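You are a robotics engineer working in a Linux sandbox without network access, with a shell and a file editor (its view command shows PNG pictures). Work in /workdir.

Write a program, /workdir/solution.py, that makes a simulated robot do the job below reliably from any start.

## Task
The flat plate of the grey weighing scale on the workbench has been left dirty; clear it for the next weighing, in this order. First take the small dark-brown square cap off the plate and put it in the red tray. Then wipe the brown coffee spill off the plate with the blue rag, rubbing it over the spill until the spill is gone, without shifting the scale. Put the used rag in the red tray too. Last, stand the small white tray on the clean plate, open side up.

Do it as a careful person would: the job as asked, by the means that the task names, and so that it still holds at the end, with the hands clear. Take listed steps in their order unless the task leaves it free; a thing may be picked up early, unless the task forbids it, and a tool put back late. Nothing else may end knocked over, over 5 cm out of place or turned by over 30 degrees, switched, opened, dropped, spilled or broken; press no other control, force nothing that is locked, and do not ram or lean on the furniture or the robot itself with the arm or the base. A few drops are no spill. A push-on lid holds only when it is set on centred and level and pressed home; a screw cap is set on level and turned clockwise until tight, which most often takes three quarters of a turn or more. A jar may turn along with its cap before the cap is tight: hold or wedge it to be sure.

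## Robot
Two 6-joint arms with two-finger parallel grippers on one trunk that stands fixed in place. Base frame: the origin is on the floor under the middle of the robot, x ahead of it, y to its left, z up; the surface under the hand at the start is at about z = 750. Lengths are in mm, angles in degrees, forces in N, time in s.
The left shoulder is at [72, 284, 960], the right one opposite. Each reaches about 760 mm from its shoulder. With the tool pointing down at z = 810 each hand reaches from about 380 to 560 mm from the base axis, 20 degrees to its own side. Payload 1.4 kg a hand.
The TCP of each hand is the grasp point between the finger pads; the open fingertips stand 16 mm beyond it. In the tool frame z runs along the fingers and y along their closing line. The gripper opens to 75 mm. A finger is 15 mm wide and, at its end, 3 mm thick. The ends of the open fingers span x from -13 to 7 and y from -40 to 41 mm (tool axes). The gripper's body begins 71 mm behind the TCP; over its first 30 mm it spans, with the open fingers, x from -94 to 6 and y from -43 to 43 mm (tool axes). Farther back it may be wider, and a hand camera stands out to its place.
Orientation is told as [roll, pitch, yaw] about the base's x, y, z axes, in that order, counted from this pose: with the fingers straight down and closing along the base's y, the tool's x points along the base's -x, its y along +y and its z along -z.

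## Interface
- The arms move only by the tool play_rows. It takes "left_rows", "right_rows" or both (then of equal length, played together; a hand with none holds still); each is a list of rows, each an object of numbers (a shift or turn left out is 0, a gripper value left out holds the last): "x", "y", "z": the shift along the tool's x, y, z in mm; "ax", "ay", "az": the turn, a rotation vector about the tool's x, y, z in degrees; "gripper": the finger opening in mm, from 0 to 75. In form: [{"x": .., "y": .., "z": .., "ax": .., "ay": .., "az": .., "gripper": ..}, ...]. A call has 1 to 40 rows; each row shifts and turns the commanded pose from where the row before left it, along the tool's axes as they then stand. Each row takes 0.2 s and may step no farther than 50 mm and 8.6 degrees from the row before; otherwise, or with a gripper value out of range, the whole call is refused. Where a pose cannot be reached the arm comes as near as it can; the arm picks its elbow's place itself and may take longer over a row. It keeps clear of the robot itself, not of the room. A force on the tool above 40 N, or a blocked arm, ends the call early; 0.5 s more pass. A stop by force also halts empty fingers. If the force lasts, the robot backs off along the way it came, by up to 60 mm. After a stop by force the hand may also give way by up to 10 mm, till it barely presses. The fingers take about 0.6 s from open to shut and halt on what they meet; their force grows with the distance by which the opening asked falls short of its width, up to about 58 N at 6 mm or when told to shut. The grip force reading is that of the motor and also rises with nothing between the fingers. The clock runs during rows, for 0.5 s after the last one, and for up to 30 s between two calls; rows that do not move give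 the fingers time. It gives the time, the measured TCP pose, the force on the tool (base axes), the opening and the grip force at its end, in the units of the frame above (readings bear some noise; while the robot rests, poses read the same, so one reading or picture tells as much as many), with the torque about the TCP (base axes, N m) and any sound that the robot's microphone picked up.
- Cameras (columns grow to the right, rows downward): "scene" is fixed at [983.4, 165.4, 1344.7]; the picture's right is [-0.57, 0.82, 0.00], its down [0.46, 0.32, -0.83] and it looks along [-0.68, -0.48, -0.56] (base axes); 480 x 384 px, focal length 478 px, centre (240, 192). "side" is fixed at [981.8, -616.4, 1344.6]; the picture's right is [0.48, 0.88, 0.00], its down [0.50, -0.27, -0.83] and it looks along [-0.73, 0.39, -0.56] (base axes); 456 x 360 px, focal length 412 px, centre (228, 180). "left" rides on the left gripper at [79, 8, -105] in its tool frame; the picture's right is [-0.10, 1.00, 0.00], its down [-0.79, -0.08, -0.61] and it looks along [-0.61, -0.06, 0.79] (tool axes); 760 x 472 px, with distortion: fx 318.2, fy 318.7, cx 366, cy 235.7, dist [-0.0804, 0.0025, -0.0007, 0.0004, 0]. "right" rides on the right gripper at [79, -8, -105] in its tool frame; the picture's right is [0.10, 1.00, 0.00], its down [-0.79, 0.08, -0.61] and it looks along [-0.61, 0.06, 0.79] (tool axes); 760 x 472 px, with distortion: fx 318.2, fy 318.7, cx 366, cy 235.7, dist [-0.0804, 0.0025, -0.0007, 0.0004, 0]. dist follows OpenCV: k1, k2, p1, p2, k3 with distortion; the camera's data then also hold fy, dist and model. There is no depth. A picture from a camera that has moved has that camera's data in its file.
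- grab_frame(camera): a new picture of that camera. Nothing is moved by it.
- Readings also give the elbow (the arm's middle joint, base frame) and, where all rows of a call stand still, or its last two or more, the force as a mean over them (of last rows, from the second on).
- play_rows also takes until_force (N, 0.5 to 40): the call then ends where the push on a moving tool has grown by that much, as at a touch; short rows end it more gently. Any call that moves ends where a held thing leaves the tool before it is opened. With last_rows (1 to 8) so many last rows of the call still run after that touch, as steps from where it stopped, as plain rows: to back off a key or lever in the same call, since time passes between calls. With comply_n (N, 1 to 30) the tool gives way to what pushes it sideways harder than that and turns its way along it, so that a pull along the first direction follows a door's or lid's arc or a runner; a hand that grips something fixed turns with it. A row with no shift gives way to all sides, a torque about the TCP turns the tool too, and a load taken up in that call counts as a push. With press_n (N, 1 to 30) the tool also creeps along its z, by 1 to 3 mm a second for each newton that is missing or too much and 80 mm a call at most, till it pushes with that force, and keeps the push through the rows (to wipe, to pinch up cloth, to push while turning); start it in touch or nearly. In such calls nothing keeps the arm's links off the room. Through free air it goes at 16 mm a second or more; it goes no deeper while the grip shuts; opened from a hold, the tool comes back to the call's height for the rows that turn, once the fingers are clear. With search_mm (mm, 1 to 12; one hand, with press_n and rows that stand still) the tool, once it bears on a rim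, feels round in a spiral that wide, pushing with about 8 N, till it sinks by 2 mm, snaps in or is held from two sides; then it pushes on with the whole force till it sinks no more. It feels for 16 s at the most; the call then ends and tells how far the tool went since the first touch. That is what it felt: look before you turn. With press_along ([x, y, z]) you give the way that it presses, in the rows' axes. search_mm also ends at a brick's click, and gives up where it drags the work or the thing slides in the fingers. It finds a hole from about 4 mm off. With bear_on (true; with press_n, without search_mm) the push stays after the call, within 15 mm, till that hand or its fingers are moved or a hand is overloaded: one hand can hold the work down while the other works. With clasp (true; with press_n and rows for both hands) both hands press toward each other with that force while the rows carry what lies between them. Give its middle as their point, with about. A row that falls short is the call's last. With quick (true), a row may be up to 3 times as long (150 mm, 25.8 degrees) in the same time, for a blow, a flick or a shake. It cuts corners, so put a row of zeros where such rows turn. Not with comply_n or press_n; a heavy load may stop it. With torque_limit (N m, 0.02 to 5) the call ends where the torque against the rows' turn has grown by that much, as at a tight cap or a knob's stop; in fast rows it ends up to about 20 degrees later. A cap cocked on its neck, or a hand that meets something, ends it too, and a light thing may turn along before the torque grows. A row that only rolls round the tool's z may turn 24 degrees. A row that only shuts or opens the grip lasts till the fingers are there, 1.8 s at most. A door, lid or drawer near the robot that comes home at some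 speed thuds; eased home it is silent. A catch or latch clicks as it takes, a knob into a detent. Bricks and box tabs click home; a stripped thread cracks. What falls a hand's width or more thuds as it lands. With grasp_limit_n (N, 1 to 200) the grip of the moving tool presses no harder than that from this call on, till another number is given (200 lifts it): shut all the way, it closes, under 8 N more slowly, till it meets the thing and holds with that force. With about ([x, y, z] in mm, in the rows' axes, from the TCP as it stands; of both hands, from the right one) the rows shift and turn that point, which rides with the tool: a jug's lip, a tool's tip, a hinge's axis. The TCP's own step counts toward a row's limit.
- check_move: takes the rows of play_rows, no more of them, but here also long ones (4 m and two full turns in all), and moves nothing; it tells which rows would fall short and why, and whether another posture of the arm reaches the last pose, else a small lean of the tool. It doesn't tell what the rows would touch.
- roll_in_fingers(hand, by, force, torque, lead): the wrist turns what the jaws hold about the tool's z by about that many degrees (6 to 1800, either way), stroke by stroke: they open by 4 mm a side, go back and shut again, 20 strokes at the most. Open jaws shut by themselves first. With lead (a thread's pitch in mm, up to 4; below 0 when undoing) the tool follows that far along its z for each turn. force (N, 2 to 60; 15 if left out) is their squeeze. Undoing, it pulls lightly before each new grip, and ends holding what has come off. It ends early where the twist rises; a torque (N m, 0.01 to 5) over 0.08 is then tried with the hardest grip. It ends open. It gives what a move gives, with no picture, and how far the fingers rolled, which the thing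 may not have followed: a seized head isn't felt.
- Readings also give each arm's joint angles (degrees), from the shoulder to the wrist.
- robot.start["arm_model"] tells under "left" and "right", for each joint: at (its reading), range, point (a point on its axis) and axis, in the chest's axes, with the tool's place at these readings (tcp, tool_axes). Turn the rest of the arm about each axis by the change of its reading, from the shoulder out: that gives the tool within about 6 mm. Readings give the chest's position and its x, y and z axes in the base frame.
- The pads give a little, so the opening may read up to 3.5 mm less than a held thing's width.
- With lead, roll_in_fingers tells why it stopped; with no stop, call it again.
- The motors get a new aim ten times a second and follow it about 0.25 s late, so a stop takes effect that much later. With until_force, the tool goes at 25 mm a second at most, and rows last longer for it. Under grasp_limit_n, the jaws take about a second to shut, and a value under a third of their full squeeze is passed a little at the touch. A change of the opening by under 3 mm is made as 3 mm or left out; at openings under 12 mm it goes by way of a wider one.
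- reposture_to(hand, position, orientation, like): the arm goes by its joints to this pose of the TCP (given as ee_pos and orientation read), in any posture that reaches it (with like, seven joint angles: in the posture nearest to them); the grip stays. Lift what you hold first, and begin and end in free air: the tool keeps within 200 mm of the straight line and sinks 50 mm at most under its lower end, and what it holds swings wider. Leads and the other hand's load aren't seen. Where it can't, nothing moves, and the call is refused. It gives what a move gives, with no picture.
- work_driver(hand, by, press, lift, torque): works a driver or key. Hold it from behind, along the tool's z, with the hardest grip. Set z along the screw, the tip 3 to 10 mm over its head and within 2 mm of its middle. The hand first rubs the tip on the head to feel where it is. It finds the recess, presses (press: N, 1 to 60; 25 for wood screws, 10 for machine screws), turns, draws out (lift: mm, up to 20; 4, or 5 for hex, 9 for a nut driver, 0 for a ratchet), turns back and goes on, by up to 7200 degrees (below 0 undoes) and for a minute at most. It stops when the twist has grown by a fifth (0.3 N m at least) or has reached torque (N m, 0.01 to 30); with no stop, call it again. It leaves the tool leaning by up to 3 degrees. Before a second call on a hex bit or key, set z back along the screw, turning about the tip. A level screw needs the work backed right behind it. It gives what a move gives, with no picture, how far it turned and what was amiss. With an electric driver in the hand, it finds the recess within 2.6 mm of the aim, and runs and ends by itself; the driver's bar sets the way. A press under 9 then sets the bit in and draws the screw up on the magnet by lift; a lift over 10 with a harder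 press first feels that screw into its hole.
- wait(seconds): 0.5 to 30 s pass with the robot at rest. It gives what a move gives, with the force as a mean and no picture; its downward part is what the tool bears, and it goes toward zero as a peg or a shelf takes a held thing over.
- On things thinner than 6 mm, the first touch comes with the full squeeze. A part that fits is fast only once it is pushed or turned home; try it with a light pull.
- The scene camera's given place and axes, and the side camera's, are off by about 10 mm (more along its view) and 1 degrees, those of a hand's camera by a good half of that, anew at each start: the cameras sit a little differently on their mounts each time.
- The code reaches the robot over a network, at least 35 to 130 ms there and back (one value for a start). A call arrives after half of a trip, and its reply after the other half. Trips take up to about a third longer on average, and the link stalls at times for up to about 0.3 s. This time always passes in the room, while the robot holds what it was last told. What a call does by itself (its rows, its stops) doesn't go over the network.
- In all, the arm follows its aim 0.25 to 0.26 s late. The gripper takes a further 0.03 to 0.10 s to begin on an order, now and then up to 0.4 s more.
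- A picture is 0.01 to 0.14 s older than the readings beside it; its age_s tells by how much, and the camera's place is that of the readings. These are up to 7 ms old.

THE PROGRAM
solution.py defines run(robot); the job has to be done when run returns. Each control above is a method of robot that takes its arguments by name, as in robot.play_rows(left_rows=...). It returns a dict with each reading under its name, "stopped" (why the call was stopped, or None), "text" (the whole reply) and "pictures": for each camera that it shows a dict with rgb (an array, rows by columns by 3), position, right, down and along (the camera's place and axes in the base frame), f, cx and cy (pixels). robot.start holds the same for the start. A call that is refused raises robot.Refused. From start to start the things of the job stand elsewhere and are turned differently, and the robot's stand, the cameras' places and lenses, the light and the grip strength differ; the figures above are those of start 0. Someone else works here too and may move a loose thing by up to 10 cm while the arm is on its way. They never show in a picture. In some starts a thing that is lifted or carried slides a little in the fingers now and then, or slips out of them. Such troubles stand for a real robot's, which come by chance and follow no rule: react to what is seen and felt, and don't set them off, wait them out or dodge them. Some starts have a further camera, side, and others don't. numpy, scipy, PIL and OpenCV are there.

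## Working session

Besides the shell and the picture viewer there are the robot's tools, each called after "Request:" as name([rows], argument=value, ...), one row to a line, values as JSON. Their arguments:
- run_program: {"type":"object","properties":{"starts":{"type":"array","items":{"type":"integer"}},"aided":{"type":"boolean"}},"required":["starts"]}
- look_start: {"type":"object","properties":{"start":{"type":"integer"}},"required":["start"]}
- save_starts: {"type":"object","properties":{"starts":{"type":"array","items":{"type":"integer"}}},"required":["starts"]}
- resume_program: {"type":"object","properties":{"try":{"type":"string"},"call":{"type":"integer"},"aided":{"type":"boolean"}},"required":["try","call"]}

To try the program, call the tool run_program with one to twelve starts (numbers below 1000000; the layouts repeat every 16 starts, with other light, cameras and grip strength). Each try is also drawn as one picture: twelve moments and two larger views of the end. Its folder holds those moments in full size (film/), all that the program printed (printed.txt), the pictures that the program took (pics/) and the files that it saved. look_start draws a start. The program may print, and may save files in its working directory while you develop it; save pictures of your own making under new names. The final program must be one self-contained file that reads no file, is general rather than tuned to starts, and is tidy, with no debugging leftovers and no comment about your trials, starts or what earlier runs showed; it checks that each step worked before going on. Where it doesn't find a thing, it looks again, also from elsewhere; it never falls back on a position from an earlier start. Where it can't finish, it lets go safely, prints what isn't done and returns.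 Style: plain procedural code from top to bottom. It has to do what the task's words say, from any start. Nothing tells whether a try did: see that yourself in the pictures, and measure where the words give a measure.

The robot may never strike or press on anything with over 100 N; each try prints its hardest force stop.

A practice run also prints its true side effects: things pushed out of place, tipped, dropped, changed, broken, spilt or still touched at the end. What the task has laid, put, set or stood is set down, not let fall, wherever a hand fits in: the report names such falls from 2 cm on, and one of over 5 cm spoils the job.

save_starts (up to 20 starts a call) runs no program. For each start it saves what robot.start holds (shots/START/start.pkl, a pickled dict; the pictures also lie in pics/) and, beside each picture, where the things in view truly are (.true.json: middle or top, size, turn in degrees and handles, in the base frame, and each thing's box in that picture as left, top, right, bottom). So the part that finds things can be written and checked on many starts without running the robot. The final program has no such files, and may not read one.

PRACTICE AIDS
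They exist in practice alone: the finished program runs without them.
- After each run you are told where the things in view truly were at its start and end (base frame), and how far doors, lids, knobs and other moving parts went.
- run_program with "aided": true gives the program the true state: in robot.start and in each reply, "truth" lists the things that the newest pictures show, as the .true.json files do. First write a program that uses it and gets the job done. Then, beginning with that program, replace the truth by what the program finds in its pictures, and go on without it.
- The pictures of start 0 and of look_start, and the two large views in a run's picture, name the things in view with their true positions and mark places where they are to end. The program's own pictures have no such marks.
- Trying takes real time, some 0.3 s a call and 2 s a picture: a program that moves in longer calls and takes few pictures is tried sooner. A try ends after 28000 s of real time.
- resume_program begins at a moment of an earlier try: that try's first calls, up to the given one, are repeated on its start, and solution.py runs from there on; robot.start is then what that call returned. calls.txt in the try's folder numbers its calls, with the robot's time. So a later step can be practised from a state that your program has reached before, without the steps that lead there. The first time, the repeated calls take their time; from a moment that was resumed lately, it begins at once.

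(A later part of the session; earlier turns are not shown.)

```bash
cd /workdir && cat src/a_see.py
```

```text
"""Clear the scale: cap into the red tray, wipe the spill, rag into the red tray, white tray onto the plate.

One arm does the job.  Its hand camera matches outlines of known size, which gives the places of the
things and the offsets of the arm's soft joints at once.  Every grasp is aimed anew from close by, and
every step is checked in a picture.  Lengths are in mm, angles in degrees, in the base frame.
"""
import re
from types import SimpleNamespace

import cv2
import numpy as np
from scipy.ndimage import gaussian_filter1d
from scipy.optimize import least_squares
from scipy.spatial.transform import Rotation

BENCH = 750.0
PLATE = BENCH + 18
TRAY_FLOOR = BENCH + 4
PAN = np.array([0.0, 18.0, 0.0])
UP = np.array([0.0, 0.0, 1.0])
DOWN = np.diag([-1.0, 1.0, -1.0])
BEAM = np.array([[-70.0, -432.0, 798.0], [172.0, 432.0, 866.0]])  # the robot's own cross beam
BULK = np.array([(-94, -43, -71), (-94, 43, -71), (6, -52, -71), (6, 52, -71), (100, -22, -90), (100, 22, -90),
                 (-45, -45, -190), (-45, 45, -190)], float)  # corners of gripper, camera and wrist, in tool axes
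RAG_HEIGHT = BENCH + 145  # a rag that hangs from the hand at this height clears the trays
TRIES = 6

# Length, width and height.  A thing's pose is x, y, z of its foot, two tilts and its yaw.
SIZE = {"scale": (170, 220, 18), "red tray": (150, 110, 35), "white tray": (125, 80, 20),
        "cap": (31, 27, 26), "rag": (157, 157, 2)}
SYMMETRY = {"scale": 360, "red tray": 180, "white tray": 180, "cap": 90, "rag": 90}

# Lower and upper bounds on brightness, log(red / green) and log(blue / green), and how soft they are.
COLOURS = {"grey": ((-1.2, -0.07, -0.07), (9, 0.05, 0.06), (0.3, 0.04, 0.04)),
           "white": ((-0.6, -0.04, -0.11), (9, 0.07, 0.03), (0.3, 0.04, 0.04)),
           "green": ((-1.2, -0.16, -0.15), (9, -0.045, -0.04), (0.3, 0.04, 0.04)),
           "blue": ((-1.7, -0.36, 0.04), (9, -0.105, 0.23), (0.3, 0.04, 0.04)),
           "red": ((-9, 0.5, -0.3), (9, 9, 0.25), (0.3, 0.2, 0.2)),
           "maroon": ((-9, 0.09, 0.015), (9, 0.48, 0.3), (0.3, 0.06, 0.06))}

# The estimate: offsets of the joints, turn and shift of the hand camera on its mount, poses of things.
JOINTS, MOUNT_TURN, MOUNT_SHIFT = slice(0, 7), slice(7, 10), slice(10, 13)
SLOT = {"scale": slice(13, 19), "red tray": slice(19, 25), "white tray": slice(25, 31)}


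class Setback(Exception):
    """An attempt went wrong; it may be tried again."""


# ---------------------------------------------------------------- geometry

def turn(vector):
    return cv2.Rodrigues(np.radians(np.array(vector, float)))[0]


def turn_vector(axes):
    return Rotation.from_matrix(axes).as_rotvec(degrees=True)


def wrap(angle, period=360.0):
    return (angle + period / 2) % period - period / 2


def bearing(vector):
    return np.degrees(np.arctan2(vector[1], vector[0]))


def heading(angle):
    return np.array([np.cos(np.radians(angle)), np.sin(np.radians(angle)), 0.0])


def thing_axes(pose):
    return turn([pose[3], pose[4], 0]) @ turn([0, 0, pose[5]])


def to_base(pose, points):
    return np.asarray(points) @ thing_axes(pose).T + pose[:3]


def to_thing(pose, points):
    return (np.asarray(points) - pose[:3]) @ thing_axes(pose)


def inside(name, pose, points, margin=0.0):
    """Whether the points lie over the thing, at least the margin within its outline."""
    return np.all(np.abs(to_thing(pose, points)[..., :2]) < np.array(SIZE[name][:2]) / 2 - margin, axis=-1)


def outline(length, width, radius, step, middle=(0, 0)):
    """Points round a rounded rectangle, and their outward normals."""
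    points, normals = [], []
    for quarter in range(4):
        out, along = heading(90 * quarter), heading(90 * quarter + 90)
        depth, half = np.array((length, width) if quarter % 2 == 0 else (width, length)) / 2 - radius
        straight, bent = round(2 * half / step), round(np.pi / 2 * radius / step)
        for k in range(straight):
            points.append((depth + radius) * out + half * ((2 * k + 1) / straight - 1) * along)
            normals.append(out)
        for k in range(bent):
            normals.append(heading(90 * (quarter + (k + 0.5) / bent)))
            points.append(depth * out + half * along + radius * normals[-1])
    return np.array(points) + [*middle, 0], np.array(normals)


def patch(length, width, count, middle=(0, 0)):
    """Points over a rectangle; they have no normals."""
    steps = np.linspace(-0.5, 0.5, count)
    points = np.array([[middle[0] + length * a, middle[1] + width * b, 0] for a in steps for b in steps])
    return points, 0 * points


# What is seen in the plane of each thing's top.
MARKS = {
    "scale": [("step", *outline(170, 220, 20, 10)), ("green", *outline(60, 24, 0, 6, (0, -86))),
              ("dark", *outline(18, 18, 9, 7, (55, -86))), ("grey", *patch(130, 150, 3, (0, 20)))],
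    "red tray": [("red rim", *outline(147, 107, 11, 8)), ("red", *patch(130, 90, 5))],
    "white tray": [("white rim", *outline(122.5, 77.5, 11, 6)), ("white", *patch(95, 50, 4))],
    "cap": [("step", *outline(31, 27, 0, 5)), ("maroon", *outline(31, 27, 0, 5)), ("maroon", *patch(23, 19, 5))],
    "rag": [("blue", *outline(157, 157, 0, 16)), ("blue", *patch(135, 135, 6))],
}


# ---------------------------------------------------------------- pictures

def colour_planes(rgb):
    """Brightness, log(red / green) and log(blue / green) of a picture."""
    log = np.log(cv2.GaussianBlur(rgb.astype(np.float32), (0, 0), 0.7) + 10)
    return np.dstack([log.mean(axis=2), log[..., 0] - log[..., 1], log[..., 2] - log[..., 1]])


def bench_colour(planes):
    """The colour that a picture gives to the bright, nearly grey bench."""
    grey = planes[(planes[..., 0] < 5.55) & (np.abs(planes[..., 1:]).max(axis=2) < 0.25)]
    return np.median(grey[grey[:, 0] >= np.percentile(grey[:, 0], 85)], axis=0)


def make_view(picture, tint=None):
    """A picture in colours counted from the bench's, with its camera.  Hidden pixels are NaN."""
    planes = colour_planes(picture["rgb"])
    bench = bench_colour(planes)
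    if tint is not None:
        bench[1:] = tint
    planes -= bench
    planes[[0, -1]] = planes[:, [0, -1]] = np.nan
    axes = np.array([picture["right"], picture["down"], picture["along"]], float).T
    told = np.array(picture["position"], float), Rotation.from_matrix(axes).as_matrix()
    return SimpleNamespace(picture=picture, planes=planes, tint=bench[1:], told=told, eye=told)


def project(view, points):
    local = (points - view.eye[0]) @ view.eye[1]
    flat = local[..., :2] / np.maximum(local[..., 2:], 1e-3)
    squared = np.minimum((flat ** 2).sum(axis=-1, keepdims=True), 3.5)
    lens = view.picture
    k1, k2 = lens.get("dist", (0, 0))[:2]
    return flat * (1 + k1 * squared + k2 * squared ** 2) * [lens["f"], lens.get("fy", lens["f"])] + [lens["cx"], lens["cy"]]


def sample(view, points):
    """The colours at a two-dimensional array of points; NaN where they are hidden, also behind the beam."""
    pixels = np.clip(project(view, points), -9, 9999).astype(np.float32)
    colours = cv2.remap(view.planes, pixels, None, cv2.INTER_LINEAR, borderMode=cv2.BORDER_REPLICATE)
    low, high = ((corner - view.eye[0]) / (points - view.eye[0] + 1e-6) for corner in BEAM)
    enter, leave = np.minimum(low, high).max(axis=-1), np.maximum(low, high).min(axis=-1)
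    colours[np.maximum(enter, 0) < np.minimum(leave, 1)] = np.nan
    return colours


def hide(view, points, border):
    """Blank out the hull of some points."""
    hull = cv2.convexHull(np.clip(project(view, points), -3000, 3000).astype(np.int32))
    mask = cv2.fillConvexPoly(np.zeros(view.planes.shape[:2], np.uint8), hull, 1)
    view.planes[cv2.dilate(mask, np.ones((2 * border + 1,) * 2)) > 0] = np.nan


def grid(middle, span, step, z):
    steps = np.arange(-round(span / step), round(span / step) + 1) * step
    x, y = np.meshgrid(middle[0] + steps, middle[1] + steps)
    return np.dstack([x, y, np.full_like(x, z)])


def likeness(colour, planes):
    """From 0 to 1, how well the pixels match a colour."""
    low, high, soft = np.float32(COLOURS[colour])
    return np.clip((np.minimum(planes - low, high - planes) / soft).min(axis=-1) + 0.5, 0, 1)


def edge_strength(kind, inner, on, outer):
    """How clearly three samples across an outline show an edge of that kind; from 1 on it is clear."""
    if kind == "step":
        return np.linalg.norm(inner - outer, axis=-1) / 0.1
    if kind == "dark":
        return (outer - inner)[..., 0] / 0.2
    if kind == "white rim":
        return (2 * on - inner - outer)[..., 0] / 0.16
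    if kind == "red rim":
        return (2 * on - inner - outer) @ np.float32([1, 1.3, 0]) / 0.2
    return 1.5 * (likeness(kind, inner) - likeness(kind, outer)) + 0 * on[..., 0]


def search(view, name, middle, span, foot, yaws, step):
    """Slide and turn a thing's marks over the picture.  Gives the best score (at most 1) and its pose."""
    margin = int(np.hypot(*SIZE[name][:2]) / 2 / step) + 2
    points = grid(middle, (round(span / step) + margin) * step, step, foot + SIZE[name][2])
    size = len(points) - 2 * margin
    on = sample(view, points)
    across = max(2.5, step, 1.5 * np.linalg.norm(points[margin, margin] - view.eye[0]) / view.picture["f"])
    beside = [cv2.warpAffine(on, np.c_[np.eye(2), -across / step * heading(22.5 * k)[:2]], on.shape[:2],
                             borderMode=cv2.BORDER_REPLICATE) for k in range(16)]
    layers = []
    for kind, marks, normals in MARKS[name]:
        if normals.any():
            edges = [edge_strength(kind, beside[k - 8], on, beside[k]) for k in range(16)]
            maps = [np.clip(edges[k] - np.clip(edges[k - 4], 0, None), 0, 1) for k in range(16)]
            maps = [(np.nan_to_num(m), np.isfinite(m)) for m in maps]
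            maps = [(cv2.dilate(m, np.ones((3, 3))) * 1.5 + m * 0.5 - 0.8) * seen / 1.2 for m, seen in maps]
        else:
            maps = [np.nan_to_num(2 * likeness(kind, on) - 1.5) * 2] * 16
        layers.append((marks, np.degrees(np.arctan2(normals[:, 1], normals[:, 0])), maps))
    best_score, best_pose = -np.inf, None
    for yaw in yaws:
        total = np.zeros((size, size), np.float32)
        for marks, angles, maps in layers:
            shifts = np.rint(marks @ turn([0, 0, yaw]).T / step).astype(int) + margin
            for (x, y, _), k in zip(shifts, np.rint((angles + yaw) / 22.5).astype(int) % 16):
                total += maps[k][y:y + size, x:x + size]
        row, column = np.unravel_index(total.argmax(), total.shape)
        if total[row, column] > best_score:
            best_score = total[row, column]
            best_pose = np.array([*points[row + margin, column + margin, :2], foot, 0, 0, yaw], float)
    return best_score / sum(len(marks) for marks, _, _ in layers), best_pose


def match_edges(view, name, pose, reach):
    """Look across a thing's outlines for the nearest edges, so many third-widths of the probe each way."""
    found = []
    for kind, marks, normals in MARKS[name]:
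        if not normals.any():
            continue
        marks = marks + SIZE[name][2] * UP
        points, out = to_base(pose, marks), normals @ thing_axes(pose).T
        probe = np.maximum(2.2, 1.6 * np.linalg.norm(points - view.eye[0], axis=1) / view.picture["f"])
        steps = np.arange(-reach - 3, reach + 4)
        line = points[:, None] + (steps * probe[:, None] / 3)[..., None] * out[:, None]
        planes = sample(view, line)
        strength = edge_strength(kind, planes[:, :-6], planes[:, 3:-3], planes[:, 6:])
        seen = np.isfinite(strength[:, reach - 2:reach + 3]).all(axis=1)
        strength = gaussian_filter1d(np.nan_to_num(strength), 1.3, axis=1)
        best = np.argmax(np.arcsinh(strength) * np.exp(-0.5 * (steps[3:-3] / reach) ** 2), axis=1)
        rows = np.arange(len(best))
        good = seen & (strength[rows, best] > 0.35) & (best > 0) & (best < 2 * reach)
        found.append((marks, normals, (line[rows, best + 3] - view.eye[0]) @ view.eye[1], probe, seen, good))
    return SimpleNamespace(**dict(zip(("marks", "normals", "rays", "probe", "seen", "good"),
                                      map(np.concatenate, zip(*found)))))


def edge_misfit(edges, eye, pose):
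    """How far the matched edges lie from the outlines, in units of their uncertainty."""
    origin, rays = to_thing(pose, eye[0]), edges.rays @ eye[1].T @ thing_axes(pose)
    hits = origin + rays * ((edges.marks[:, 2] - origin[2]) / rays[:, 2])[:, None]
    return (((hits - edges.marks) * edges.normals).sum(axis=1) / (0.45 * edges.probe))[edges.good]


def find_fingertips(rgb, hand):
    """The pixels of the two open fingertips, each as a dark wedge with a blunt end, and how clear they are."""
    light = np.log(cv2.GaussianBlur(rgb.astype(np.float32), (0, 0), 0.7).mean(axis=2) + 40)
    wedge = np.array([(-3 - 0.05 * k, k, -1, 0) for k in range(2, 30, 3)]
                     + [(3 + 0.78 * k, k, 0.79, -0.61) for k in range(1, 23, 2)]
                     + [(k, 0, 0, -1) for k in np.linspace(-2, 2, 6)])
    tips, scores = [], []
    for side in (-1, 1):
        middle = np.array([366 + 85 * side, 200])
        axes = turn([0, 0, 5.6 if hand == "right" else -5.6])[:2, :2] * [side, 1]
        total = 0
        for point, normal in zip(wedge[:, :2], wedge[:, 2:]):
            outer, inner = (cv2.getRectSubPix(light, (91, 91), (middle + axes @ (point + d * normal)).tolist())
                            for d in (1.5, -1.5))
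            total = total + np.tanh((outer - inner) / 0.6) / len(wedge)
        total = cv2.resize(total, None, fx=4, fy=4, interpolation=cv2.INTER_CUBIC)
        _, score, _, peak = cv2.minMaxLoc(total)
        tips.append(middle + (np.array(peak) + 0.5) / 4 - 45.5)
        scores.append(score)
    return np.array(tips), min(scores)


# ---------------------------------------------------------------- the estimate of arm and things

def read_pose(s):
    axes = Rotation.from_euler("xyz", s.reading[s.hand + "_orientation"], degrees=True).as_matrix() @ DOWN
    return np.array(s.reading[s.hand + "_ee_pos"], float), axes


def arm_chain(s, angles):
    """The rigid motion of the hand from the model's posture to these joint angles."""
    shift, axes = np.array(s.reading["chest position"], float), np.eye(3)
    for axis, point, at, angle in zip(s.arm["axis"], s.arm["point"], s.arm["at"], angles):
        joint = turn(np.multiply(axis, angle - at))
        shift, axes = shift + axes @ (point - joint @ point), axes @ joint
    return shift, axes


def hand_pose(s, state=None):
    """Where the hand truly is: its reading, moved by the offsets of the joints."""
    angles = np.array(s.reading[s.hand + "_joint angles"], float)
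    shift, axes = arm_chain(s, angles)
    true_shift, true_axes = arm_chain(s, angles + (s.state if state is None else state)[JOINTS])
    position, tool = read_pose(s)
    error = true_axes @ axes.T
    return true_shift + error @ (position - shift), error @ tool


def camera_pose(s, view, state):
    """Where the hand camera truly is."""
    (read_position, read_axes), (position, axes) = read_pose(s), hand_pose(s, state)
    mount = axes @ turn(state[MOUNT_TURN]) @ read_axes.T
    return position + axes @ state[MOUNT_SHIFT] + mount @ (view.told[0] - read_position), mount @ view.told[1]


def update(s, guess, misfit):
    """The state and covariance that best fit both the estimate so far and a new measurement."""
    weight = np.linalg.inv(np.linalg.cholesky(s.covariance))
    fit = least_squares(lambda x: np.r_[np.arcsinh(misfit(guess + x)), weight @ (guess + x - s.state)],
                        np.zeros(len(guess)), method="lm", max_nfev=400)
    return guess + fit.x, np.linalg.inv(fit.jac.T @ fit.jac)


def loosen(s, part, spread):
    s.covariance[part, part] += np.diag(np.square(spread))


def hide_fingers(s, view):
    position, axes = hand_pose(s)
    half = s.reading[s.hand + "_finger_gap"] / 2
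    finger = np.array([(7, 0, 17), (7, 3, 17), (-13, 0, 16), (-35, 0, -60), (7, 0, -71), (7, 22, -71), (7, 20, -45)])
    for side in (-1, 1):
        hide(view, ((finger + [0, half, 0]) * [1, side, 1]) @ axes.T + position, 4)
    body = np.array([(x, y, z) for x in (-20, 8) for y in (-62, 62) for z in (-65, -110)])
    hide(view, body @ axes.T + position, 4)


def fit_things(s, view, guess, names):
    """Refine camera and things together.  Gives state, covariance and the share of each outline that fits."""
    for reach in (9, 6, 4):
        edges = {name: match_edges(view, name, guess[SLOT[name]], reach) for name in names}

        def misfit(state):
            eye = camera_pose(s, view, state)
            return np.concatenate([edge_misfit(edges[name], eye, state[SLOT[name]]) for name in names])

        guess, covariance = update(s, guess, misfit)
        view.eye = camera_pose(s, view, guess)
    fitting = {name: np.sum(np.abs(edge_misfit(edges[name], view.eye, guess[SLOT[name]])) < 1) for name in names}
    return guess, covariance, {name: (fitting[name] / len(e.seen), e.seen.mean()) for name, e in edges.items()}


def start_estimate(s, hand):
    """Begin with an arm: its hand may be tilted by several degrees, but lies near its reading."""
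    s.hand, s.arm = hand, s.robot.start["arm_model"][hand]
    s.command, s.angles = read_pose(s), np.array(s.reading[hand + "_joint angles"], float)
    s.places, s.tint, s.held, s.load = {}, None, None, None
    s.state = np.zeros(31)
    s.covariance = np.diag(np.square([2, 3, 0.01, 4, 5, 3, 2.5] + [0.6] * 3 + [7] * 3 + [1] * 18))
    s.state, s.covariance = update(s, s.state, lambda state: (hand_pose(s, state)[0] - s.command[0]) / 7)


def set_thing(s, name, pose, level=True):
    """Start afresh with a thing's pose; its height and tilt are left open unless it stands level."""
    part = SLOT[name]
    s.state[part] = pose
    s.covariance[part, :] = s.covariance[:, part] = 0
    loosen(s, part, [60, 60, 0.3, 0.2, 0.2, 20] if level else [60, 60, 10, 8, 8, 20])


def take_view(s):
    """A new picture from the working hand.  The joints' offsets drift as the joints turn."""
    angles = np.array(s.reading[s.hand + "_joint angles"], float)
    loosen(s, JOINTS, np.minimum(0.1 + 0.1 * np.sqrt(np.abs(angles - s.angles)), 0.6))
    s.angles = angles
    view = s.view = make_view(s.robot.grab_frame(camera=s.hand)["pictures"][s.hand], s.tint)
    view.eye, (position, axes) = camera_pose(s, view, s.state), hand_pose(s)
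    view.mount = (view.eye[0] - position) @ axes, axes.T @ view.eye[1]
    hide_fingers(s, view)
    view.with_rag = view.planes.copy()
    blue = (np.nan_to_num(likeness("blue", view.planes)) > 0.5).astype(np.uint8)
    view.planes[cv2.dilate(cv2.erode(blue, np.ones((7, 7))), np.ones((13, 13))) > 0] = np.nan
    return view


def seat_camera(s, view, rgb):
    """Learn how the camera sits on the hand from where it sees the open fingertips."""
    pixels, score = find_fingertips(rgb, s.hand)

    def misfit(state):
        position, axes = hand_pose(s, state)
        view.eye = camera_pose(s, view, state)
        return (project(view, np.array([(6, -39, 15.5), (6, 39, 15.5)]) @ axes.T + position) - pixels).ravel() / 1.5

    if score > 0.5:
        s.state, s.covariance = update(s, s.state, misfit)
    return score > 0.5


def lock_on(s, spot):
    """Find the scale near a spot while the hand's true tilt is still unknown by several degrees."""
    view = take_view(s)
    trials = []
    for pitch in np.arange(-9, 10, 3):
        for roll in np.arange(-6, 7, 3):
            guess = s.state.copy()
            guess[MOUNT_TURN] += [roll, pitch, 0]
            view.eye = camera_pose(s, view, guess)
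            score, guess[SLOT["scale"]] = search(view, "scale", spot, 160, BENCH, np.arange(0, 360, 6), 4)
            trials.append((score, guess))
    fits = []
    for score, guess in sorted(trials, key=lambda trial: -trial[0])[:4]:
        set_thing(s, "scale", guess[SLOT["scale"]])
        view.eye = camera_pose(s, view, guess)
        fits.append(fit_things(s, view, guess, ["scale"]))
        note("lock", score, guess[MOUNT_TURN], guess[SLOT["scale"]], fits[-1][2], fits[-1][0][:7])  #DEV
    state, covariance, shares = max(fits, key=lambda fit: fit[2]["scale"][0])
    if shares["scale"][0] > 0.66:
        s.state, s.covariance, s.tint = state, covariance, view.tint
        s.places["scale"] = state[SLOT["scale"]].copy()
    return shares["scale"][0], state[SLOT["scale"]][:3]


def visible_share(view, points):
    return np.isfinite(sample(view, points[None])[0, :, 0]).mean()


def marks_of(name, pose):
    return to_base(pose, np.concatenate([marks for _, marks, _ in MARKS[name]]) + SIZE[name][2] * UP)


def ground(s, points, margin=0.0):
    """The height of the bench, the scale or the trays under some points."""
    height = np.full(len(points), BENCH)
    for name in SLOT.keys() & s.places.keys():
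        pose = s.places[name]
        over = inside(name, pose, points, -margin)
        if name != "scale":
            height[over] = np.maximum(height[over], pose[2] + 3)
            over &= ~inside(name, pose, points, margin + 3)
        height[over] = np.maximum(height[over], pose[2] + SIZE[name][2])
    return height


def search_thing(s, view, name, wanted):
    """Where the picture shows the scale or a tray, and whether that is a new place; None if it doesn't."""
    last, score, pose = s.places.get(name), -1, None
    if last is not None:
        score, pose = search(view, name, last, 20, last[2], last[5] + np.arange(-6, 7, 2), 2)
        pose[3:5] = last[3:5]
        if score < max(0.1, 0.3 * visible_share(view, marks_of(name, last))):
            pose = None
    best = None if pose is None else (pose, False)
    if wanted:
        middle, span = (s.places["scale"], 340) if last is None else (last, 150)
        for foot in (BENCH, PLATE) if name == "white tray" else (BENCH,):
            wide_score, pose = search(view, name, middle, span, foot, np.arange(0, SYMMETRY[name], 3), 2.5)
            on_scale = inside("scale", s.places["scale"], pose[:3])
            if wide_score > max(0.45, score + 0.1) and (name != "white tray" or on_scale == (foot == PLATE)):
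                score, best = wide_score - 0.1, (pose, True)
    note("   search", name, round(float(score), 2), best)  #DEV
    return best


def look(s, *wanted):
    """Take a picture and bring the estimate up to date.  Gives the names of the things that it shows."""
    view = take_view(s)
    for name in s.places.keys() & {"red tray", "white tray"}:
        loosen(s, SLOT[name], [8, 8, 0, 0, 0, 4])
    found = {name: search_thing(s, view, name, name in wanted) for name in SLOT if name != s.held}
    found = {name: result for name, result in found.items() if result}
    before = s.state, s.covariance
    while found:
        s.state, s.covariance = before[0].copy(), before[1].copy()
        guess = s.state.copy()
        for name, (pose, new) in found.items():
            guess[SLOT[name]] = pose
            if new:
                set_thing(s, name, pose, name != "white tray" or stands_level(s, pose))
        view.eye = camera_pose(s, view, guess)
        state, covariance, shares = fit_things(s, view, guess, found)
        note("   fit", {n: np.round(v, 2) for n, v in shares.items()})  #DEV
        doubtful = [name for name, (fitting, seen) in shares.items() if fitting < max(0.12, 0.55 * seen)]
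        if not doubtful:
            s.state, s.covariance = state, covariance
            s.places.update({name: state[SLOT[name]].copy() for name in SLOT if name in found or name in s.places})
            break
        del found[min(doubtful, key=lambda name: shares[name][0])]
    else:
        s.state, s.covariance = before
    view.eye = camera_pose(s, view, s.state)
    dev_look(s, found)  #DEV
    return set(found)


def stands_level(s, pose):
    """Whether the white tray is wholly on the scale or wholly off it."""
    on_scale = inside("scale", s.places["scale"], to_base(pose, outline(105, 60, 0, 15)[0]))
    return on_scale.all() or not on_scale.any()


def see_cap(s):
    """The cap's pose in the newest picture, on whatever it stands; None if it isn't there."""
    middle, span = (s.places["cap"], 150) if "cap" in s.places else (s.places["scale"], 200)
    best_score, best = 0.2, None
    for foot in (PLATE, BENCH + 2):
        score, pose = search(s.view, "cap", middle, span, foot, np.arange(0, 180, 15), 2)
        note("   cap", round(float(score), 2), pose)  #DEV
        below = ground(s, pose[None, :3])[0]
        if abs(below - foot) < 9 and score > best_score:
            best_score, best = score, search(s.view, "cap", pose, 8, below, np.arange(0, 180, 4), 0.75)[1]
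    return best


def blue_patch(s, middle, span, z):
    """The points of the largest blue patch that the newest picture shows at a height."""
    points = grid(middle, span, 2, z)
    colours = sample(SimpleNamespace(**{**vars(s.view), "planes": s.view.with_rag}), points)
    blue = cv2.GaussianBlur(np.nan_to_num(likeness("blue", colours)), (0, 0), 1.5) > 0.5
    count, labels, stats, _ = cv2.connectedComponentsWithStats(blue.astype(np.uint8))
    return points[labels == (1 + np.argmax(stats[1:, cv2.CC_STAT_AREA]) if count > 1 else -1)]


def see_rag(s):
    """The rag's pose in the newest picture, flat or crumpled; None if it isn't there."""
    middle, span = (s.places["rag"], 230) if "rag" in s.places else (s.places["scale"], 400)
    blue = blue_patch(s, middle, span, BENCH + 10)
    if len(blue) < 600:
        return None
    view = SimpleNamespace(**{**vars(s.view), "planes": s.view.with_rag})
    score, pose = search(view, "rag", blue.mean(axis=0), 70, BENCH, np.arange(0, 90, 3), 2)
    note("   rag", len(blue), round(float(score), 2), pose)  #DEV
    if score < max(0.3, 0.5 * visible_share(view, marks_of("rag", pose))):
        along = np.linalg.svd(blue - blue.mean(axis=0), full_matrices=False)[2][0]
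        pose = np.r_[blue.mean(axis=0), 0, 0, bearing(along)]
        pose[2] = ground(s, pose[None, :3])[0]
    return pose


def locate(s, name):
    """Look for a thing from where the hand is.  Gives its pose, or None."""
    if name in SLOT:
        return s.places[name] if name in look(s, name) else None
    look(s)
    pose = see_cap(s) if name == "cap" else see_rag(s)
    if pose is not None:
        s.places[name] = pose
    dev_thing(s, name, pose)  #DEV
    return pose


def see_spill(s):
    """The brown points of the plate and the points that can't be judged, in the scale's own frame."""
    points = grid(PAN, 80, 1, SIZE["scale"][2])
    colours = sample(s.view, to_base(s.places["scale"], points))
    pixels = project(s.view, to_base(s.places["scale"], points)).astype(np.float32)
    glare = cv2.remap(s.view.picture["rgb"], pixels, None, cv2.INTER_LINEAR).max(axis=2) > 245
    seen = np.isfinite(colours[..., 0]) & ~glare
    if seen.mean() < 0.2:
        return np.zeros((0, 3)), points.reshape(-1, 3)
    brown = colours[..., 1] - colours[..., 2]
    brown = np.where(seen, np.clip(brown - np.median(brown[seen]), -0.1, 0.1), 0)
    brown = cv2.GaussianBlur(brown, (0, 0), 2.5)
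    dev_spill(s, brown, seen)  #DEV
    stain = cv2.morphologyEx((brown > 0.025).astype(np.uint8), cv2.MORPH_OPEN, np.ones((4, 4)))
    return points[stain > 0], points[~seen]
```

```bash
cd /workdir && cat src/b_move.py
```

```text
# ---------------------------------------------------------------- planning

def grip_axes(yaw, lean):
    """The hand pointing down, leaning about its closing line (above 0: fingers toward the camera's side)."""
    return turn([0, 0, yaw]) @ turn([0, lean, 0]) @ DOWN


def tips_at(point, axes, depth):
    """The hand pose that has the middle of the fingers, so far from their ends, at a point."""
    return point - axes @ [-3, 0, 16 - depth], axes


def shifted(pose, shift):
    return pose[0] + shift, pose[1]


def backed(pose, distance):
    return shifted(pose, -distance * pose[1][:, 2])


def shoulder(s):
    return np.array(s.reading["chest position"]) + np.multiply(s.arm["point"][0], [1, 1, 0])


def polar(s, pose):
    """A hand pose as distance and bearing from the shoulder, height, twist of the wrist, and lean."""
    offset, yaw = pose[0] - shoulder(s), bearing(pose[1][:, 1]) - 90
    lean = turn_vector(turn([0, 0, -yaw]) @ pose[1] @ DOWN)
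    return np.r_[np.hypot(*offset[:2]), bearing(offset), offset[2], wrap(yaw - bearing(offset)), lean]


def arc(s, start, goal, bulge, hump):
    """Hand poses on an arc round the shoulder, bowed outward and upward."""
    start, goal = polar(s, start), polar(s, goal)
    change = np.abs(goal - start)
    length = np.linalg.norm([change[0], np.radians(change[1]) * start[0], change[2]]) + bulge + hump
    poses = []
    for t in np.linspace(0, 1, 2 + min(int(max(length / 35, change[3] / 15, change[4:].max() / 8)), 17))[1:]:
        radius, azimuth, height, twist, *lean = start + t * (goal - start)
        bow = np.sin(np.pi * t)
        poses.append((shoulder(s) + (radius + bulge * bow) * heading(azimuth) + (height + hump * bow) * UP,
                      turn([0, 0, azimuth + twist]) @ turn(lean) @ DOWN))
    return poses


def as_read(s, poses):
    """What the arm would read at these true poses."""
    (position, axes), (read_position, read_axes) = hand_pose(s), read_pose(s)
    return [(p + read_position - position, read_axes @ axes.T @ a) for p, a in poses]


def strain(s, pose):
    """A cost for coming near the end of the arm's reach, the wrist's stops, the shoulder or unknown ground."""
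    position, axes = pose
    wrist = position - axes @ [45, 0, 166] - shoulder(s)
    slope = np.arctan2(axes[2, 2], axes[:, 2] @ heading(bearing(wrist)))
    out, up = np.hypot(*wrist[:2]) - 20 - 74 * np.cos(slope), wrist[2] - 74 * np.sin(slope)
    stretch = np.hypot(out, up)
    forearm = np.arctan2(up, out) - np.arccos(np.clip((stretch ** 2 - 6192) / (504 * stretch), -1, 1))
    bulk = (BULK @ axes.T + position - shoulder(s))[:, :2]
    line = (s.middle - shoulder(s))[:2]
    astray = np.linalg.norm(bulk - np.clip(bulk @ line / (line @ line), 0, 1)[:, None] * line, axis=1)
    excess = [(stretch - 480) / 12, (np.degrees(forearm - slope) - 88) / 4, (abs(polar(s, pose)[3]) - 95) / 7,
              (100 - np.linalg.norm(bulk, axis=1).min()) / 15, (astray.max() - 210) / 30]
    return np.sum(np.maximum(excess, 0) ** 2)


def clearance(s, pose, gap):
    """The least height of the hand over bench, scale and trays; below 0 also when it is in the beam."""
    finger = np.array([(x, gap / 2 + y, z) for x in (-13, -3, 7) for y, z in ((0, 16), (3, 16), (7, 0), (15, -25))])
    points = np.concatenate([finger, finger * [1, -1, 1], BULK]) @ pose[1].T + pose[0]
    return -99 if in_beam(points) else np.min(points[:, 2] - ground(s, points, 5))


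def in_beam(points):
    return np.all((points > BEAM[0]) & (points < BEAM[1]), axis=1).any()


def load_clear(s, pose):
    if s.load is None:
        return True
    points = s.load @ pose[1].T + pose[0]
    return not in_beam(points) and np.min(points[:, 2] - ground(s, points, 5)) > 5


def rows_through(start, poses, step, angle):
    """Rows that lead the hand from one pose through some others."""
    (position, axes), rows = start, []
    for goal, goal_axes in poses:
        spin = turn_vector(axes.T @ goal_axes)
        count = 1 + int(max(np.linalg.norm(goal - position) / step, np.linalg.norm(spin) / angle))
        for _ in range(count):
            row = np.r_[(goal - position) @ axes, spin] / count
            rows.append(dict(zip(("x", "y", "z", "ax", "ay", "az"), row.tolist())))
            axes = axes @ turn(spin / count)
        position = goal
    return rows


def route(s, poses, room):
    """A free way to the first of some poses, if the arm can go through them all with room to spare."""
    start, gap = hand_pose(s), s.reading[s.hand + "_finger_gap"]
    nudges = [shifted(pose, room * heading(angle)) for pose in poses[1:3] for angle in (180, 90, -90, 0)]
    for bulge, hump in ((0, 0), (60, 0), (0, 40), (120, 0), (70, 40), (180, 0)):
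        way = arc(s, start, poses[0], bulge, hump)
        if not all(clearance(s, pose, gap) > 8 and load_clear(s, pose) for pose in way[:-1]):
            continue
        rows = rows_through(s.command, as_read(s, way + poses[1:]) + poses[:2] + nudges, 999, 999)
        answer = s.robot.check_move(**{s.hand + "_rows": rows})["text"]
        note("      check", bulge, hump, len(way), len(rows), answer[:150])  #DEV
        if "fall short" not in answer:
            return way
        if int(re.search(r"\d+", answer).group()) >= len(way):
            break
    return None


def plan(s, options):
    """Of some options, each a cost and a list of hand poses, the cheapest that works, and the way there."""
    ranked = sorted(options, key=lambda option: option[0] + max(strain(s, pose) for pose in as_read(s, option[1])))
    for room in (12, 0):
        for cost, poses in ranked[:16]:
            note("    option", round(float(cost), 2), round(float(max(strain(s, p) for p in as_read(s, poses))), 2), poses[-1][0], polar(s, poses[-1]))  #DEV
            way = route(s, poses, room)
            if way:
                return way, poses
    raise Setback("no way to reach the place")


# ---------------------------------------------------------------- moving

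def play(s, poses=(), step=25, rest=0, gap=None, **options):
    """Command some poses, then rest for some rows."""
    rows = rows_through(s.command, poses, step, 7) + [{} for _ in range(rest)]
    if gap is not None:
        rows[0]["gripper"] = gap
    for first in range(0, len(rows), 40):
        s.reading = s.robot.play_rows(**{s.hand + "_rows": rows[first:first + 40]}, **options)
        dev_move(s, poses, options)  #DEV
        if s.reading["stopped"]:
            s.command = read_pose(s)
            raise Setback(s.reading["stopped"])
    if poses:
        s.command = poses[-1]
    if "press_n" in options:
        s.command = np.r_[s.command[0][:2], read_pose(s)[0][2] - 5], s.command[1]


def move(s, poses, **options):
    """Lead the hand through some true poses, allowing for how far it lies off its command."""
    position, axes = hand_pose(s)
    play(s, [(p + s.command[0] - position, s.command[1] @ axes.T @ a) for p, a in poses], **options)


def settle(s, pose, within=2.0):
    """Go to a pose close by and work off the joints' friction."""
    for _ in range(5):
        position, axes = hand_pose(s)
        if np.linalg.norm(position - pose[0]) < within and np.linalg.norm(turn_vector(axes.T @ pose[1])) < within:
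            return
        move(s, [pose], step=15)


def follow(s, way):
    stride = 4 if s.load is None else 2
    for first in range(0, len(way), stride):
        move(s, way[first:first + stride])
    settle(s, way[-1], 5)


def grip(s, gap, force=200):
    play(s, rest=1, gap=gap, grasp_limit_n=force)
    return s.reading[s.hand + "_finger_gap"]


def pressing(s, force):
    return {"press_n": force, "press_along": (-UP @ read_pose(s)[1]).tolist()}


def touch_down(s, force):
    """Sink until the hand, or what it holds, bears on something."""
    for _ in range(8):
        height = hand_pose(s)[0][2]
        play(s, rest=6, **pressing(s, force))
        if height - hand_pose(s)[0][2] < 6:
            return


def view_from(s, points, lowest=890):
    """Take the hand to where its camera sees some points well."""
    middle, here, options = points.mean(axis=0), hand_pose(s), []
    for twist in (-100, -70, -35, 0, 35, 70, 100):
        yaw = bearing(middle - shoulder(s)) + twist
        for lean in (-20, 0, 15):
            axes = grip_axes(yaw, lean)
            for ahead in (-120, -70, -20, 30):
                for aside in (-110, -55, 0, 55, 110):
                    for height in (lowest, lowest + 40, lowest + 80):
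                        position = np.r_[(middle + ahead * heading(yaw) + aside * heading(yaw + 90))[:2], height]
                        eye = position + axes @ s.view.mount[0], axes @ s.view.mount[1]
                        share = visible_share(SimpleNamespace(**{**vars(s.view), "eye": eye}), points)
                        distance = np.linalg.norm(eye[0] - middle)
                        cost = (-12 * share + distance ** 2 / (eye[0][2] - middle[2]) / 200
                                + np.linalg.norm(position - here[0]) / 400 + abs(twist) / 200)
                        options.append((cost, [(position, axes)]))
    options = sorted(options, key=lambda option: option[0])[:500]
    follow(s, plan(s, [option for option in options if clearance(s, option[1][0], 75) > 20])[0])


def disc(middle, radius):
    """Points over a disc at the height of the plate."""
    return np.array([[*middle[:2], PLATE] + r * radius * heading(a) for r in (0.5, 1) for a in range(0, 360, 20)])
```

```bash
cd /workdir && cat src/c_job.py
```

```text
# ---------------------------------------------------------------- finding

def first_guesses(robot):
    """Rough places of the things, from the pictures of the start; the best guess for each name."""
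    views = [make_view(picture) for picture in robot.start["pictures"].values()]
    guesses, middle, span = {}, (300, 0), 650
    for name, least in (("red tray", 0.1), ("scale", 0.3), ("white tray", 0.5), ("rag", 0.2)):
        yaws = np.arange(0, SYMMETRY[name], 6)
        score, pose = max((search(view, name, middle, span, BENCH, yaws, 3 + span // 300) for view in views),
                          key=lambda result: result[0])
        note("guess", name, score, pose)  #DEV
        if score > least:
            guesses[name] = pose
            if name in ("red tray", "scale"):
                middle, span = pose, 340
    return guesses


def ring(middle, radius):
    return [np.r_[middle[:2], BENCH] + radius * heading(angle) for angle in (0, 180, 60, 240, 120, 300)]


def take_over(s, hand):
    """Move the other hand aside and go on with this one."""
    other, side = ("left", 1) if hand == "right" else ("right", -1)
    start_estimate(s, other)
    position, axes = hand_pose(s)
    aside = np.array(s.robot.start[other + "_ee_pos"], float)
    aside[1] = side * max(side * aside[1], 180)
    s.middle = aside
    if np.linalg.norm(aside - position) > 20:
        follow(s, plan(s, [(0, [(aside, grip_axes(0, 0))])])[0])
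    start_estimate(s, hand)
    s.brightest, s.seated = take_view(s).picture["rgb"], False


def survey(s):
    """Choose the arm, and lock its camera on to the scale."""
    spots = [s.guesses[name][:3] for name in ("scale", "red tray") if name in s.guesses]
    spots += ring(spots[-1], 220) if spots else []
    spots += [np.array([x, y, BENCH]) for y in (-450, -200, 200, 450) for x in (300, 520)]
    for spot in spots:
        for _ in range(3):
            hand = "left" if spot[1] > 0 else "right"
            if hand != s.hand:
                take_over(s, hand)
            s.middle = spot
            try:
                view_from(s, disc(spot, 135))
            except Setback:
                break
            view = take_view(s)
            s.brightest = np.maximum(s.brightest, view.picture["rgb"])
            s.seated = s.seated or seat_camera(s, view, s.brightest)
            share, spot = lock_on(s, spot)
            if "scale" in s.places and s.seated:
                s.middle = spot
                look(s, "red tray", "white tray")
                return
            if share < 0.35:
                break
    raise Setback("the scale is not to be found")


def find(s, name):
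    """See a thing, going to its last known place and then round about if need be."""
    pose = locate(s, name)
    last = s.places.get(name, s.guesses.get(name, s.places["scale"]))
    radius = np.hypot(*SIZE[name][:2]) / 2 + 25
    for spot in [last[:3]] + ring(last, 110) + ring(s.places["scale"], 240):
        if pose is not None:
            return pose
        try:
            view_from(s, disc(spot, radius))
        except Setback:
            if s.reading["stopped"]:
                raise
            continue
        pose = locate(s, name)
        if pose is None and np.linalg.norm(spot[:2] - last[:2]) > 1 and name != "scale":
            s.places.pop(name, None)
    if pose is None:
        raise Setback(f"the {name} is not to be found")
    return pose


def follow_thing(name, poses, before, after):
    """Hand poses moved along with a thing, and how far the thing's corners have gone."""
    spin = turn([0, 0, wrap(after[5] - before[5], SYMMETRY[name])])
    spin = turn([after[3], after[4], 0]) @ spin @ turn([before[3], before[4], 0]).T
    distance = np.linalg.norm(after[:3] - before[:3]) + np.radians(np.linalg.norm(turn_vector(spin))) * SIZE[name][0] / 2
    return [(after[:3] + spin @ (p - before[:3]), spin @ a) for p, a in poses], distance


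def approach(s, name, options):
    """Go to the first pose of the best option at a thing, and aim the rest anew from there."""
    pose = find(s, name)
    for _ in range(4):
        way, poses = plan(s, options(s, pose))
        follow(s, way)
        seen = find(s, name)
        poses, distance = follow_thing(name, poses, pose, seen)
        note("  approach", name, distance)  #DEV
        if distance < 25 and np.linalg.norm(hand_pose(s)[0] - poses[0][0]) < 30:
            return poses
        pose = seen
    raise Setback(f"the {name} does not stay put")


def close_in(s, name, poses):
    """Go down from the first pose to the second, looking on the way whether the thing is still there."""
    for share in (0.0, 0.55, 1.0):
        pose = s.places[name]
        settle(s, (poses[0][0] + share * (poses[1][0] - poses[0][0]), poses[1][1]), 3)
        seen = locate(s, name) if share else pose
        if seen is None:
            raise Setback(f"the {name} has gone")
        poses, distance = follow_thing(name, poses, pose, seen)
        note("  close in", name, distance)  #DEV
        if distance > 15:
            raise Setback(f"the {name} has moved")
    settle(s, poses[1])
    return poses


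# ---------------------------------------------------------------- holding

def take_hold(s, name):
    """Note where a thing sits in the hand."""
    (position, axes), pose = hand_pose(s), s.places[name]
    s.held, s.in_hand = name, ((pose[:3] - position) @ axes, axes.T @ thing_axes(pose))
    rim = outline(*SIZE[name][:2], 12 if name == "white tray" else 0, 15)[0]
    s.load = None if name == "rag" else (to_base(pose, np.r_[rim, rim + SIZE[name][2] * UP]) - position) @ axes
    if name in SLOT:
        del s.places[name]


def held_pose(s):
    """The pose of the thing in the hand."""
    position, axes = hand_pose(s)
    axes, position = axes @ s.in_hand[1], position + axes @ s.in_hand[0]
    yaw = bearing(axes[:, 0])
    return np.r_[position, turn_vector(axes @ turn([0, 0, -yaw]))[:2], yaw]


def hand_for(s, point, yaw):
    """The hand pose that has the thing in the hand level at a point."""
    axes = turn([0, 0, yaw]) @ s.in_hand[1].T
    return point - axes @ s.in_hand[0], axes


def let_go(s, gap):
    """Open the fingers and draw them back."""
    name, pose = s.held, held_pose(s)
    pose[2:5] = ground(s, pose[None, :3])[0], 0, 0
    s.held, s.load, s.places[name] = None, None, pose
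    if name in SLOT:
        set_thing(s, name, pose, stands_level(s, pose))
    grip(s, gap)
    start = hand_pose(s)
    for distance in (25, 65):
        settle(s, backed(start, distance), 6)
    grip(s, 75)


def still_held(s):
    gap = s.reading[s.hand + "_finger_gap"]
    return 18 < gap < 40 if s.held == "cap" else 0.3 < gap < 15


def recover(s):
    """After a setback: set down what is still held, and lift the hand clear."""
    for _ in range(3):
        try:
            if s.held:
                if still_held(s):
                    touch_down(s, 2)
                let_go(s, min(s.reading[s.hand + "_finger_gap"] + 20, 75))
            if hand_pose(s)[0][2] < BENCH + 80:
                settle(s, backed(hand_pose(s), 55), 8)
            grip(s, 75)
            return
        except Setback as setback:
            print("While drawing back:", setback)


# ---------------------------------------------------------------- the cap

def cap_grasps(s, cap):
    options = []
    for yaw in cap[5] + np.arange(0, 360, 90):
        for lean in (0, 12, 22, -12, -24):
            pose = tips_at(cap[:3] + 15 * UP, grip_axes(yaw, lean), 7)
            lifted = shifted(pose, (BENCH + 52 - cap[2]) * UP)
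            cost = abs(lean) / 15 + abs(polar(s, pose)[3]) / 90 + max(0, 2 - clearance(s, pose, 56))
            options.append((cost, [backed(pose, 65), pose, lifted]))
    return options


def cap_places(s, tray):
    """By a long wall of the red tray, which leaves the middle free for the rag."""
    options = []
    for x, y in ((0, 24), (0, -24), (25, 24), (25, -24), (-25, 24), (-25, -24), (0, 0), (35, 0), (-35, 0)):
        for yaw in tray[5] + np.arange(0, 360, 45):
            pose = hand_for(s, to_base(tray, [x, y, 11]), yaw)
            cost = (abs(x) / 40 + (y == 0) + abs(wrap(yaw - tray[5], 90)) / 45 + abs(polar(s, pose)[3]) / 120
                    + max(0, 2 - clearance(s, pose, 56)))
            options.append((cost, [shifted(pose, 41 * UP), pose, backed(pose, 60)]))
    return options


def clear_cap(s):
    """Put the cap in the red tray."""
    for name in ("red tray", "cap"):
        find(s, name)
    if not inside("red tray", s.places["red tray"], s.places["cap"][:3], 10):
        poses = approach(s, "cap", cap_grasps)
        grip(s, 56)
        poses = close_in(s, "cap", poses)
        take_hold(s, "cap")
        grip(s, 0, 20)
        settle(s, poses[2], 4)
        if not still_held(s):
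            raise Setback("the cap is not in the fingers")
        poses = approach(s, "red tray", cap_places)
        for pose in poses[:2]:
            settle(s, pose, 3)
        touch_down(s, 2)
        let_go(s, s.reading[s.hand + "_finger_gap"] + 16)
    if not inside("red tray", s.places["red tray"], find(s, "cap")[:3], 10):
        raise Setback("the cap is not in the red tray")


# ---------------------------------------------------------------- the spill and the rag

def inspect_plate(s, points):
    """The stain that is left round some points of the plate; seen from up to three places."""
    stains, unseen = [], points
    for _ in range(3):
        look(s)
        view_from(s, to_base(s.places["scale"], unseen[::1 + len(unseen) // 80]), 900)
        if "scale" not in look(s, "scale"):
            find(s, "scale")
        stain, hidden = see_spill(s)
        stains.append(stain)
        unseen = unseen[np.isin(unseen @ [1, 1000, 0], hidden @ [1, 1000, 0])]
        note("  plate: stain", len(stain), "unseen", len(unseen), "of", len(points))  #DEV
        if len(unseen) < 0.1 * len(points):
            break
    return np.concatenate(stains)


def rag_grasps(s, rag):
    options = []
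    for yaw in rag[5] + np.arange(0, 360, 90):
        for ahead in (0, 12, 24, -12, -24, 40, -40):
            for lean in (0, 10, -10):
                pose = tips_at(rag[:3] + ahead * heading(yaw) + 16 * UP, grip_axes(yaw, lean), 0)
                cost = (abs(ahead) / 15 + abs(lean) / 8 + abs(polar(s, pose)[3]) / 60
                        + max(0, 12 - clearance(s, pose, 60)))
                options.append((cost, [backed(pose, 60), pose, (np.r_[pose[0][:2], RAG_HEIGHT], pose[1])]))
    return options


def pick_rag(s):
    poses = approach(s, "rag", rag_grasps)
    grip(s, 60)
    poses = close_in(s, "rag", poses)
    touch_down(s, 5)
    take_hold(s, "rag")
    play(s, rest=6, gap=0, **pressing(s, 5))
    settle(s, poses[2], 8)
    if not still_held(s):
        raise Setback("the rag is not in the fingers")


def wipe(s, stain):
    """Rub the rag over the stain, in strokes one way and then across."""
    low, high = stain.min(axis=0), stain.max(axis=0)
    middle, half = (low + high) / 2, np.maximum((high - low)[:2] / 2 + 3, 15)
    strokes = []
    for axis in (0, 1):
        for k, offset in enumerate(np.linspace(-1, 1, 2 + int(half[1 - axis] / 7))):
            for end in (-1, 1) if k % 2 else (1, -1):
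                strokes.append(middle + np.r_[half * ((end, offset) if axis == 0 else (offset, end)), 0])

    def options(s, scale):
        corners = to_base(scale, middle + [(0, 0, 0)] + np.array([(x, y, 0) for x in (-1, 1) for y in (-1, 1)]) * [*half, 0])
        centre, result = to_base(scale, middle), []
        for twist in range(-90, 91, 30):
            for lean in (0, 12, 22, -12):
                axes = grip_axes(bearing(centre - shoulder(s)) + twist, lean)
                pose, *rest = (tips_at(point + 12 * UP, axes, 0) for point in (centre, *corners))
                over = backed(pose, (RAG_HEIGHT - pose[0][2]) / -axes[2, 2])
                cost = abs(twist) / 90 + abs(lean) / 10 + 9 * (min(clearance(s, p, 0) for p in rest) < 0)
                result.append((cost, [over, pose, *rest]))
        return result

    over, pose = approach(s, "scale", options)[:2]
    settle(s, pose, 4)
    touch_down(s, 4)
    height = hand_pose(s)[0][2] - pose[0][2] + 12
    path = [tips_at(to_base(s.places["scale"], point) + height * UP, pose[1], 0) for point in strokes]
    for first in range(0, len(path), 4):
        level = (hand_pose(s)[0][2] - path[0][0][2]) * UP
        move(s, [shifted(pose, level) for pose in path[first:first + 4]], step=14, **pressing(s, 4))
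    settle(s, shifted(hand_pose(s), 30 * UP), 10)
    settle(s, over, 10)


def rag_places(s, tray):
    """The rag hangs as a strip along the hand's x axis; that goes along the tray."""
    options = []
    for yaw in tray[5] + np.arange(0, 360, 90):
        for lean in (0, 12, 22, -12):
            point = to_base(tray, [0, 0, 22]) + s.in_hand[0][0] * heading(yaw)
            pose = tips_at(point, grip_axes(yaw, lean), 0)
            over = backed(pose, (RAG_HEIGHT - pose[0][2]) / -pose[1][2, 2])
            cost = abs(wrap(yaw - tray[5], 180)) / 15 + abs(lean) / 10 + 9 * (clearance(s, pose, 30) < 0)
            options.append((cost, [over, pose]))
    return options


def stow_rag(s):
    over, pose = approach(s, "red tray", rag_places)
    settle(s, over, 4)
    for share in (0.5, 1):
        settle(s, (over[0] + share * (pose[0] - over[0]), pose[1]), 3)
    let_go(s, 40)


def rag_stowed(s):
    """Whether the rag lies within the red tray."""
    view_from(s, disc(s.places["red tray"], 100))
    tray = find(s, "red tray")
    blue = blue_patch(s, tray, 200, BENCH + SIZE["red tray"][2])
    outside = np.sum(~inside("red tray", tray, blue, -3))
    note("  rag in tray", len(blue), outside)  #DEV
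    return len(blue) > 600 and outside < 0.05 * len(blue)


def clean_plate(s):
    """Wipe the spill off, then put the rag in the red tray."""
    pan = patch(140, 140, 71, PAN)[0]
    stain = inspect_plate(s, pan + SIZE["scale"][2] * UP)
    if len(stain) == 0 and s.spill is None:
        raise Setback("the spill is not to be found")
    s.spill = stain if s.spill is None else s.spill
    pick_rag(s)
    for _ in range(6):
        wipe(s, s.spill)
        if len(inspect_plate(s, s.spill)) == 0:
            break
    stow_rag(s)
    if not rag_stowed(s):
        raise Setback("the rag is not in the red tray")
    if len(inspect_plate(s, s.spill)):
        raise Setback("the plate is still stained")


# ---------------------------------------------------------------- the white tray

def tray_grasps(s, tray):
    """The tray is wider than the gripper opens, so it is taken by a wall."""
    walls = [((x, side * 38.5, 0), 0) for x in (-36, -18, 0, 18, 36) for side in (-1, 1)]
    walls += [((side * 61, y, 0), 90) for y in (-14, 0, 14) for side in (-1, 1)]
    options = []
    for point, along in walls:
        for yaw in (along, along + 180):
            for lean in (0, 12, 22, -12, -22, -32):
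                corner = 10 * np.sin(np.radians(abs(lean)))
                pose = tips_at(to_base(tray, point + (6.5 + corner) * UP), thing_axes(tray) @ grip_axes(yaw, lean), 0)
                cost = (np.linalg.norm(point) / 15 + abs(lean) / 15 + abs(polar(s, pose)[3]) / 120
                        + max(0, 2 - clearance(s, pose, 30)))
                options.append((cost, [backed(pose, 65), pose, shifted(pose, (PLATE + 22 - tray[2]) * UP)]))
    return options


def tray_places(s, scale):
    """On the middle of the pan and square with it, unless the robot's beam is in the way."""
    options = []
    for away in (0, 7, 14):
        for yaw in scale[5] + np.arange(0, 360, 15):
            pose = hand_for(s, to_base(scale, PAN + (SIZE["scale"][2] + 7) * UP) + [away, 0, 0], yaw)
            over = shifted(pose, 15 * UP)
            cost = (away / 7 + abs(wrap(yaw - scale[5], 90)) / 30 + abs(polar(s, pose)[3]) / 120
                    + 20 * (not load_clear(s, shifted(over, [-5, 0, 0]))) + 20 * (clearance(s, pose, 30) < 0))
            options.append((cost, [over, pose, backed(pose, 60)]))
    return options


def check_tray_in_hand(s):
    """See how the white tray sits in the fingers now."""
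    look(s)
    view, pose = s.view, held_pose(s)
    spread = np.array([8, 8, 8, 6, 6, 8])
    guess = pose.copy()
    for reach in (12, 9, 6, 4):
        edges = match_edges(view, "white tray", guess, reach)
        guess = least_squares(lambda p: np.r_[np.arcsinh(edge_misfit(edges, view.eye, p)), (p - pose) / spread], guess).x
    fitting = np.sum(np.abs(edge_misfit(edges, view.eye, guess)) < 1)
    note("  in hand", fitting, edges.seen.sum(), pose, guess)  #DEV
    dev_thing(s, "white tray", guess)  #DEV
    if fitting < max(0.55 * edges.seen.sum(), 12):
        raise Setback("the white tray is not in the fingers as it should be")
    s.places["white tray"] = guess
    take_hold(s, "white tray")


def tray_placed(s):
    tray, scale = s.places["white tray"], s.places["scale"]
    return np.linalg.norm(to_thing(scale, tray[:3]) - PAN - SIZE["scale"][2] * UP) < 22


def place_tray(s):
    """Stand the white tray on the plate."""
    find(s, "white tray")
    if not tray_placed(s):
        poses = approach(s, "white tray", tray_grasps)
        grip(s, 30)
        poses = close_in(s, "white tray", poses)
        take_hold(s, "white tray")
        grip(s, 0, 40)
        settle(s, poses[2], 4)
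        check_tray_in_hand(s)
        follow(s, plan(s, tray_places(s, s.places["scale"]))[0])
        check_tray_in_hand(s)
        way, poses = plan(s, tray_places(s, s.places["scale"]))
        follow(s, way)
        settle(s, poses[1], 3)
        touch_down(s, 2)
        let_go(s, 26)
    view_from(s, disc(s.places["scale"], 120))
    if look(s, "scale", "white tray") < {"scale", "white tray"} or not tray_placed(s):
        raise Setback("the white tray is not on the plate")


# ---------------------------------------------------------------- the job

def run(robot):
    s = SimpleNamespace(robot=robot, reading=robot.start, hand=None, held=None, spill=None)
    dev_start(s)  #DEV
    s.guesses = first_guesses(robot)
    steps = [(survey, "find the scale"), (clear_cap, "put the cap in the red tray"),
             (clean_plate, "wipe the plate and put the rag in the red tray"),
             (place_tray, "stand the white tray on the plate")]
    for index, (step, task) in enumerate(steps):
        for _ in range(TRIES):
            try:
                note("=====", task)  #DEV
                step(s)
                break
            except Setback as setback:
                print(f"Setback while trying to {task}: {setback}")
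                note("!!!!!", setback)  #DEV
                recover(s)
        else:
            print("Not done:", "; ".join(task for _, task in steps[index:]))
            return
    print("Done: cap and rag are in the red tray, and the white tray stands on the clean plate.")
```

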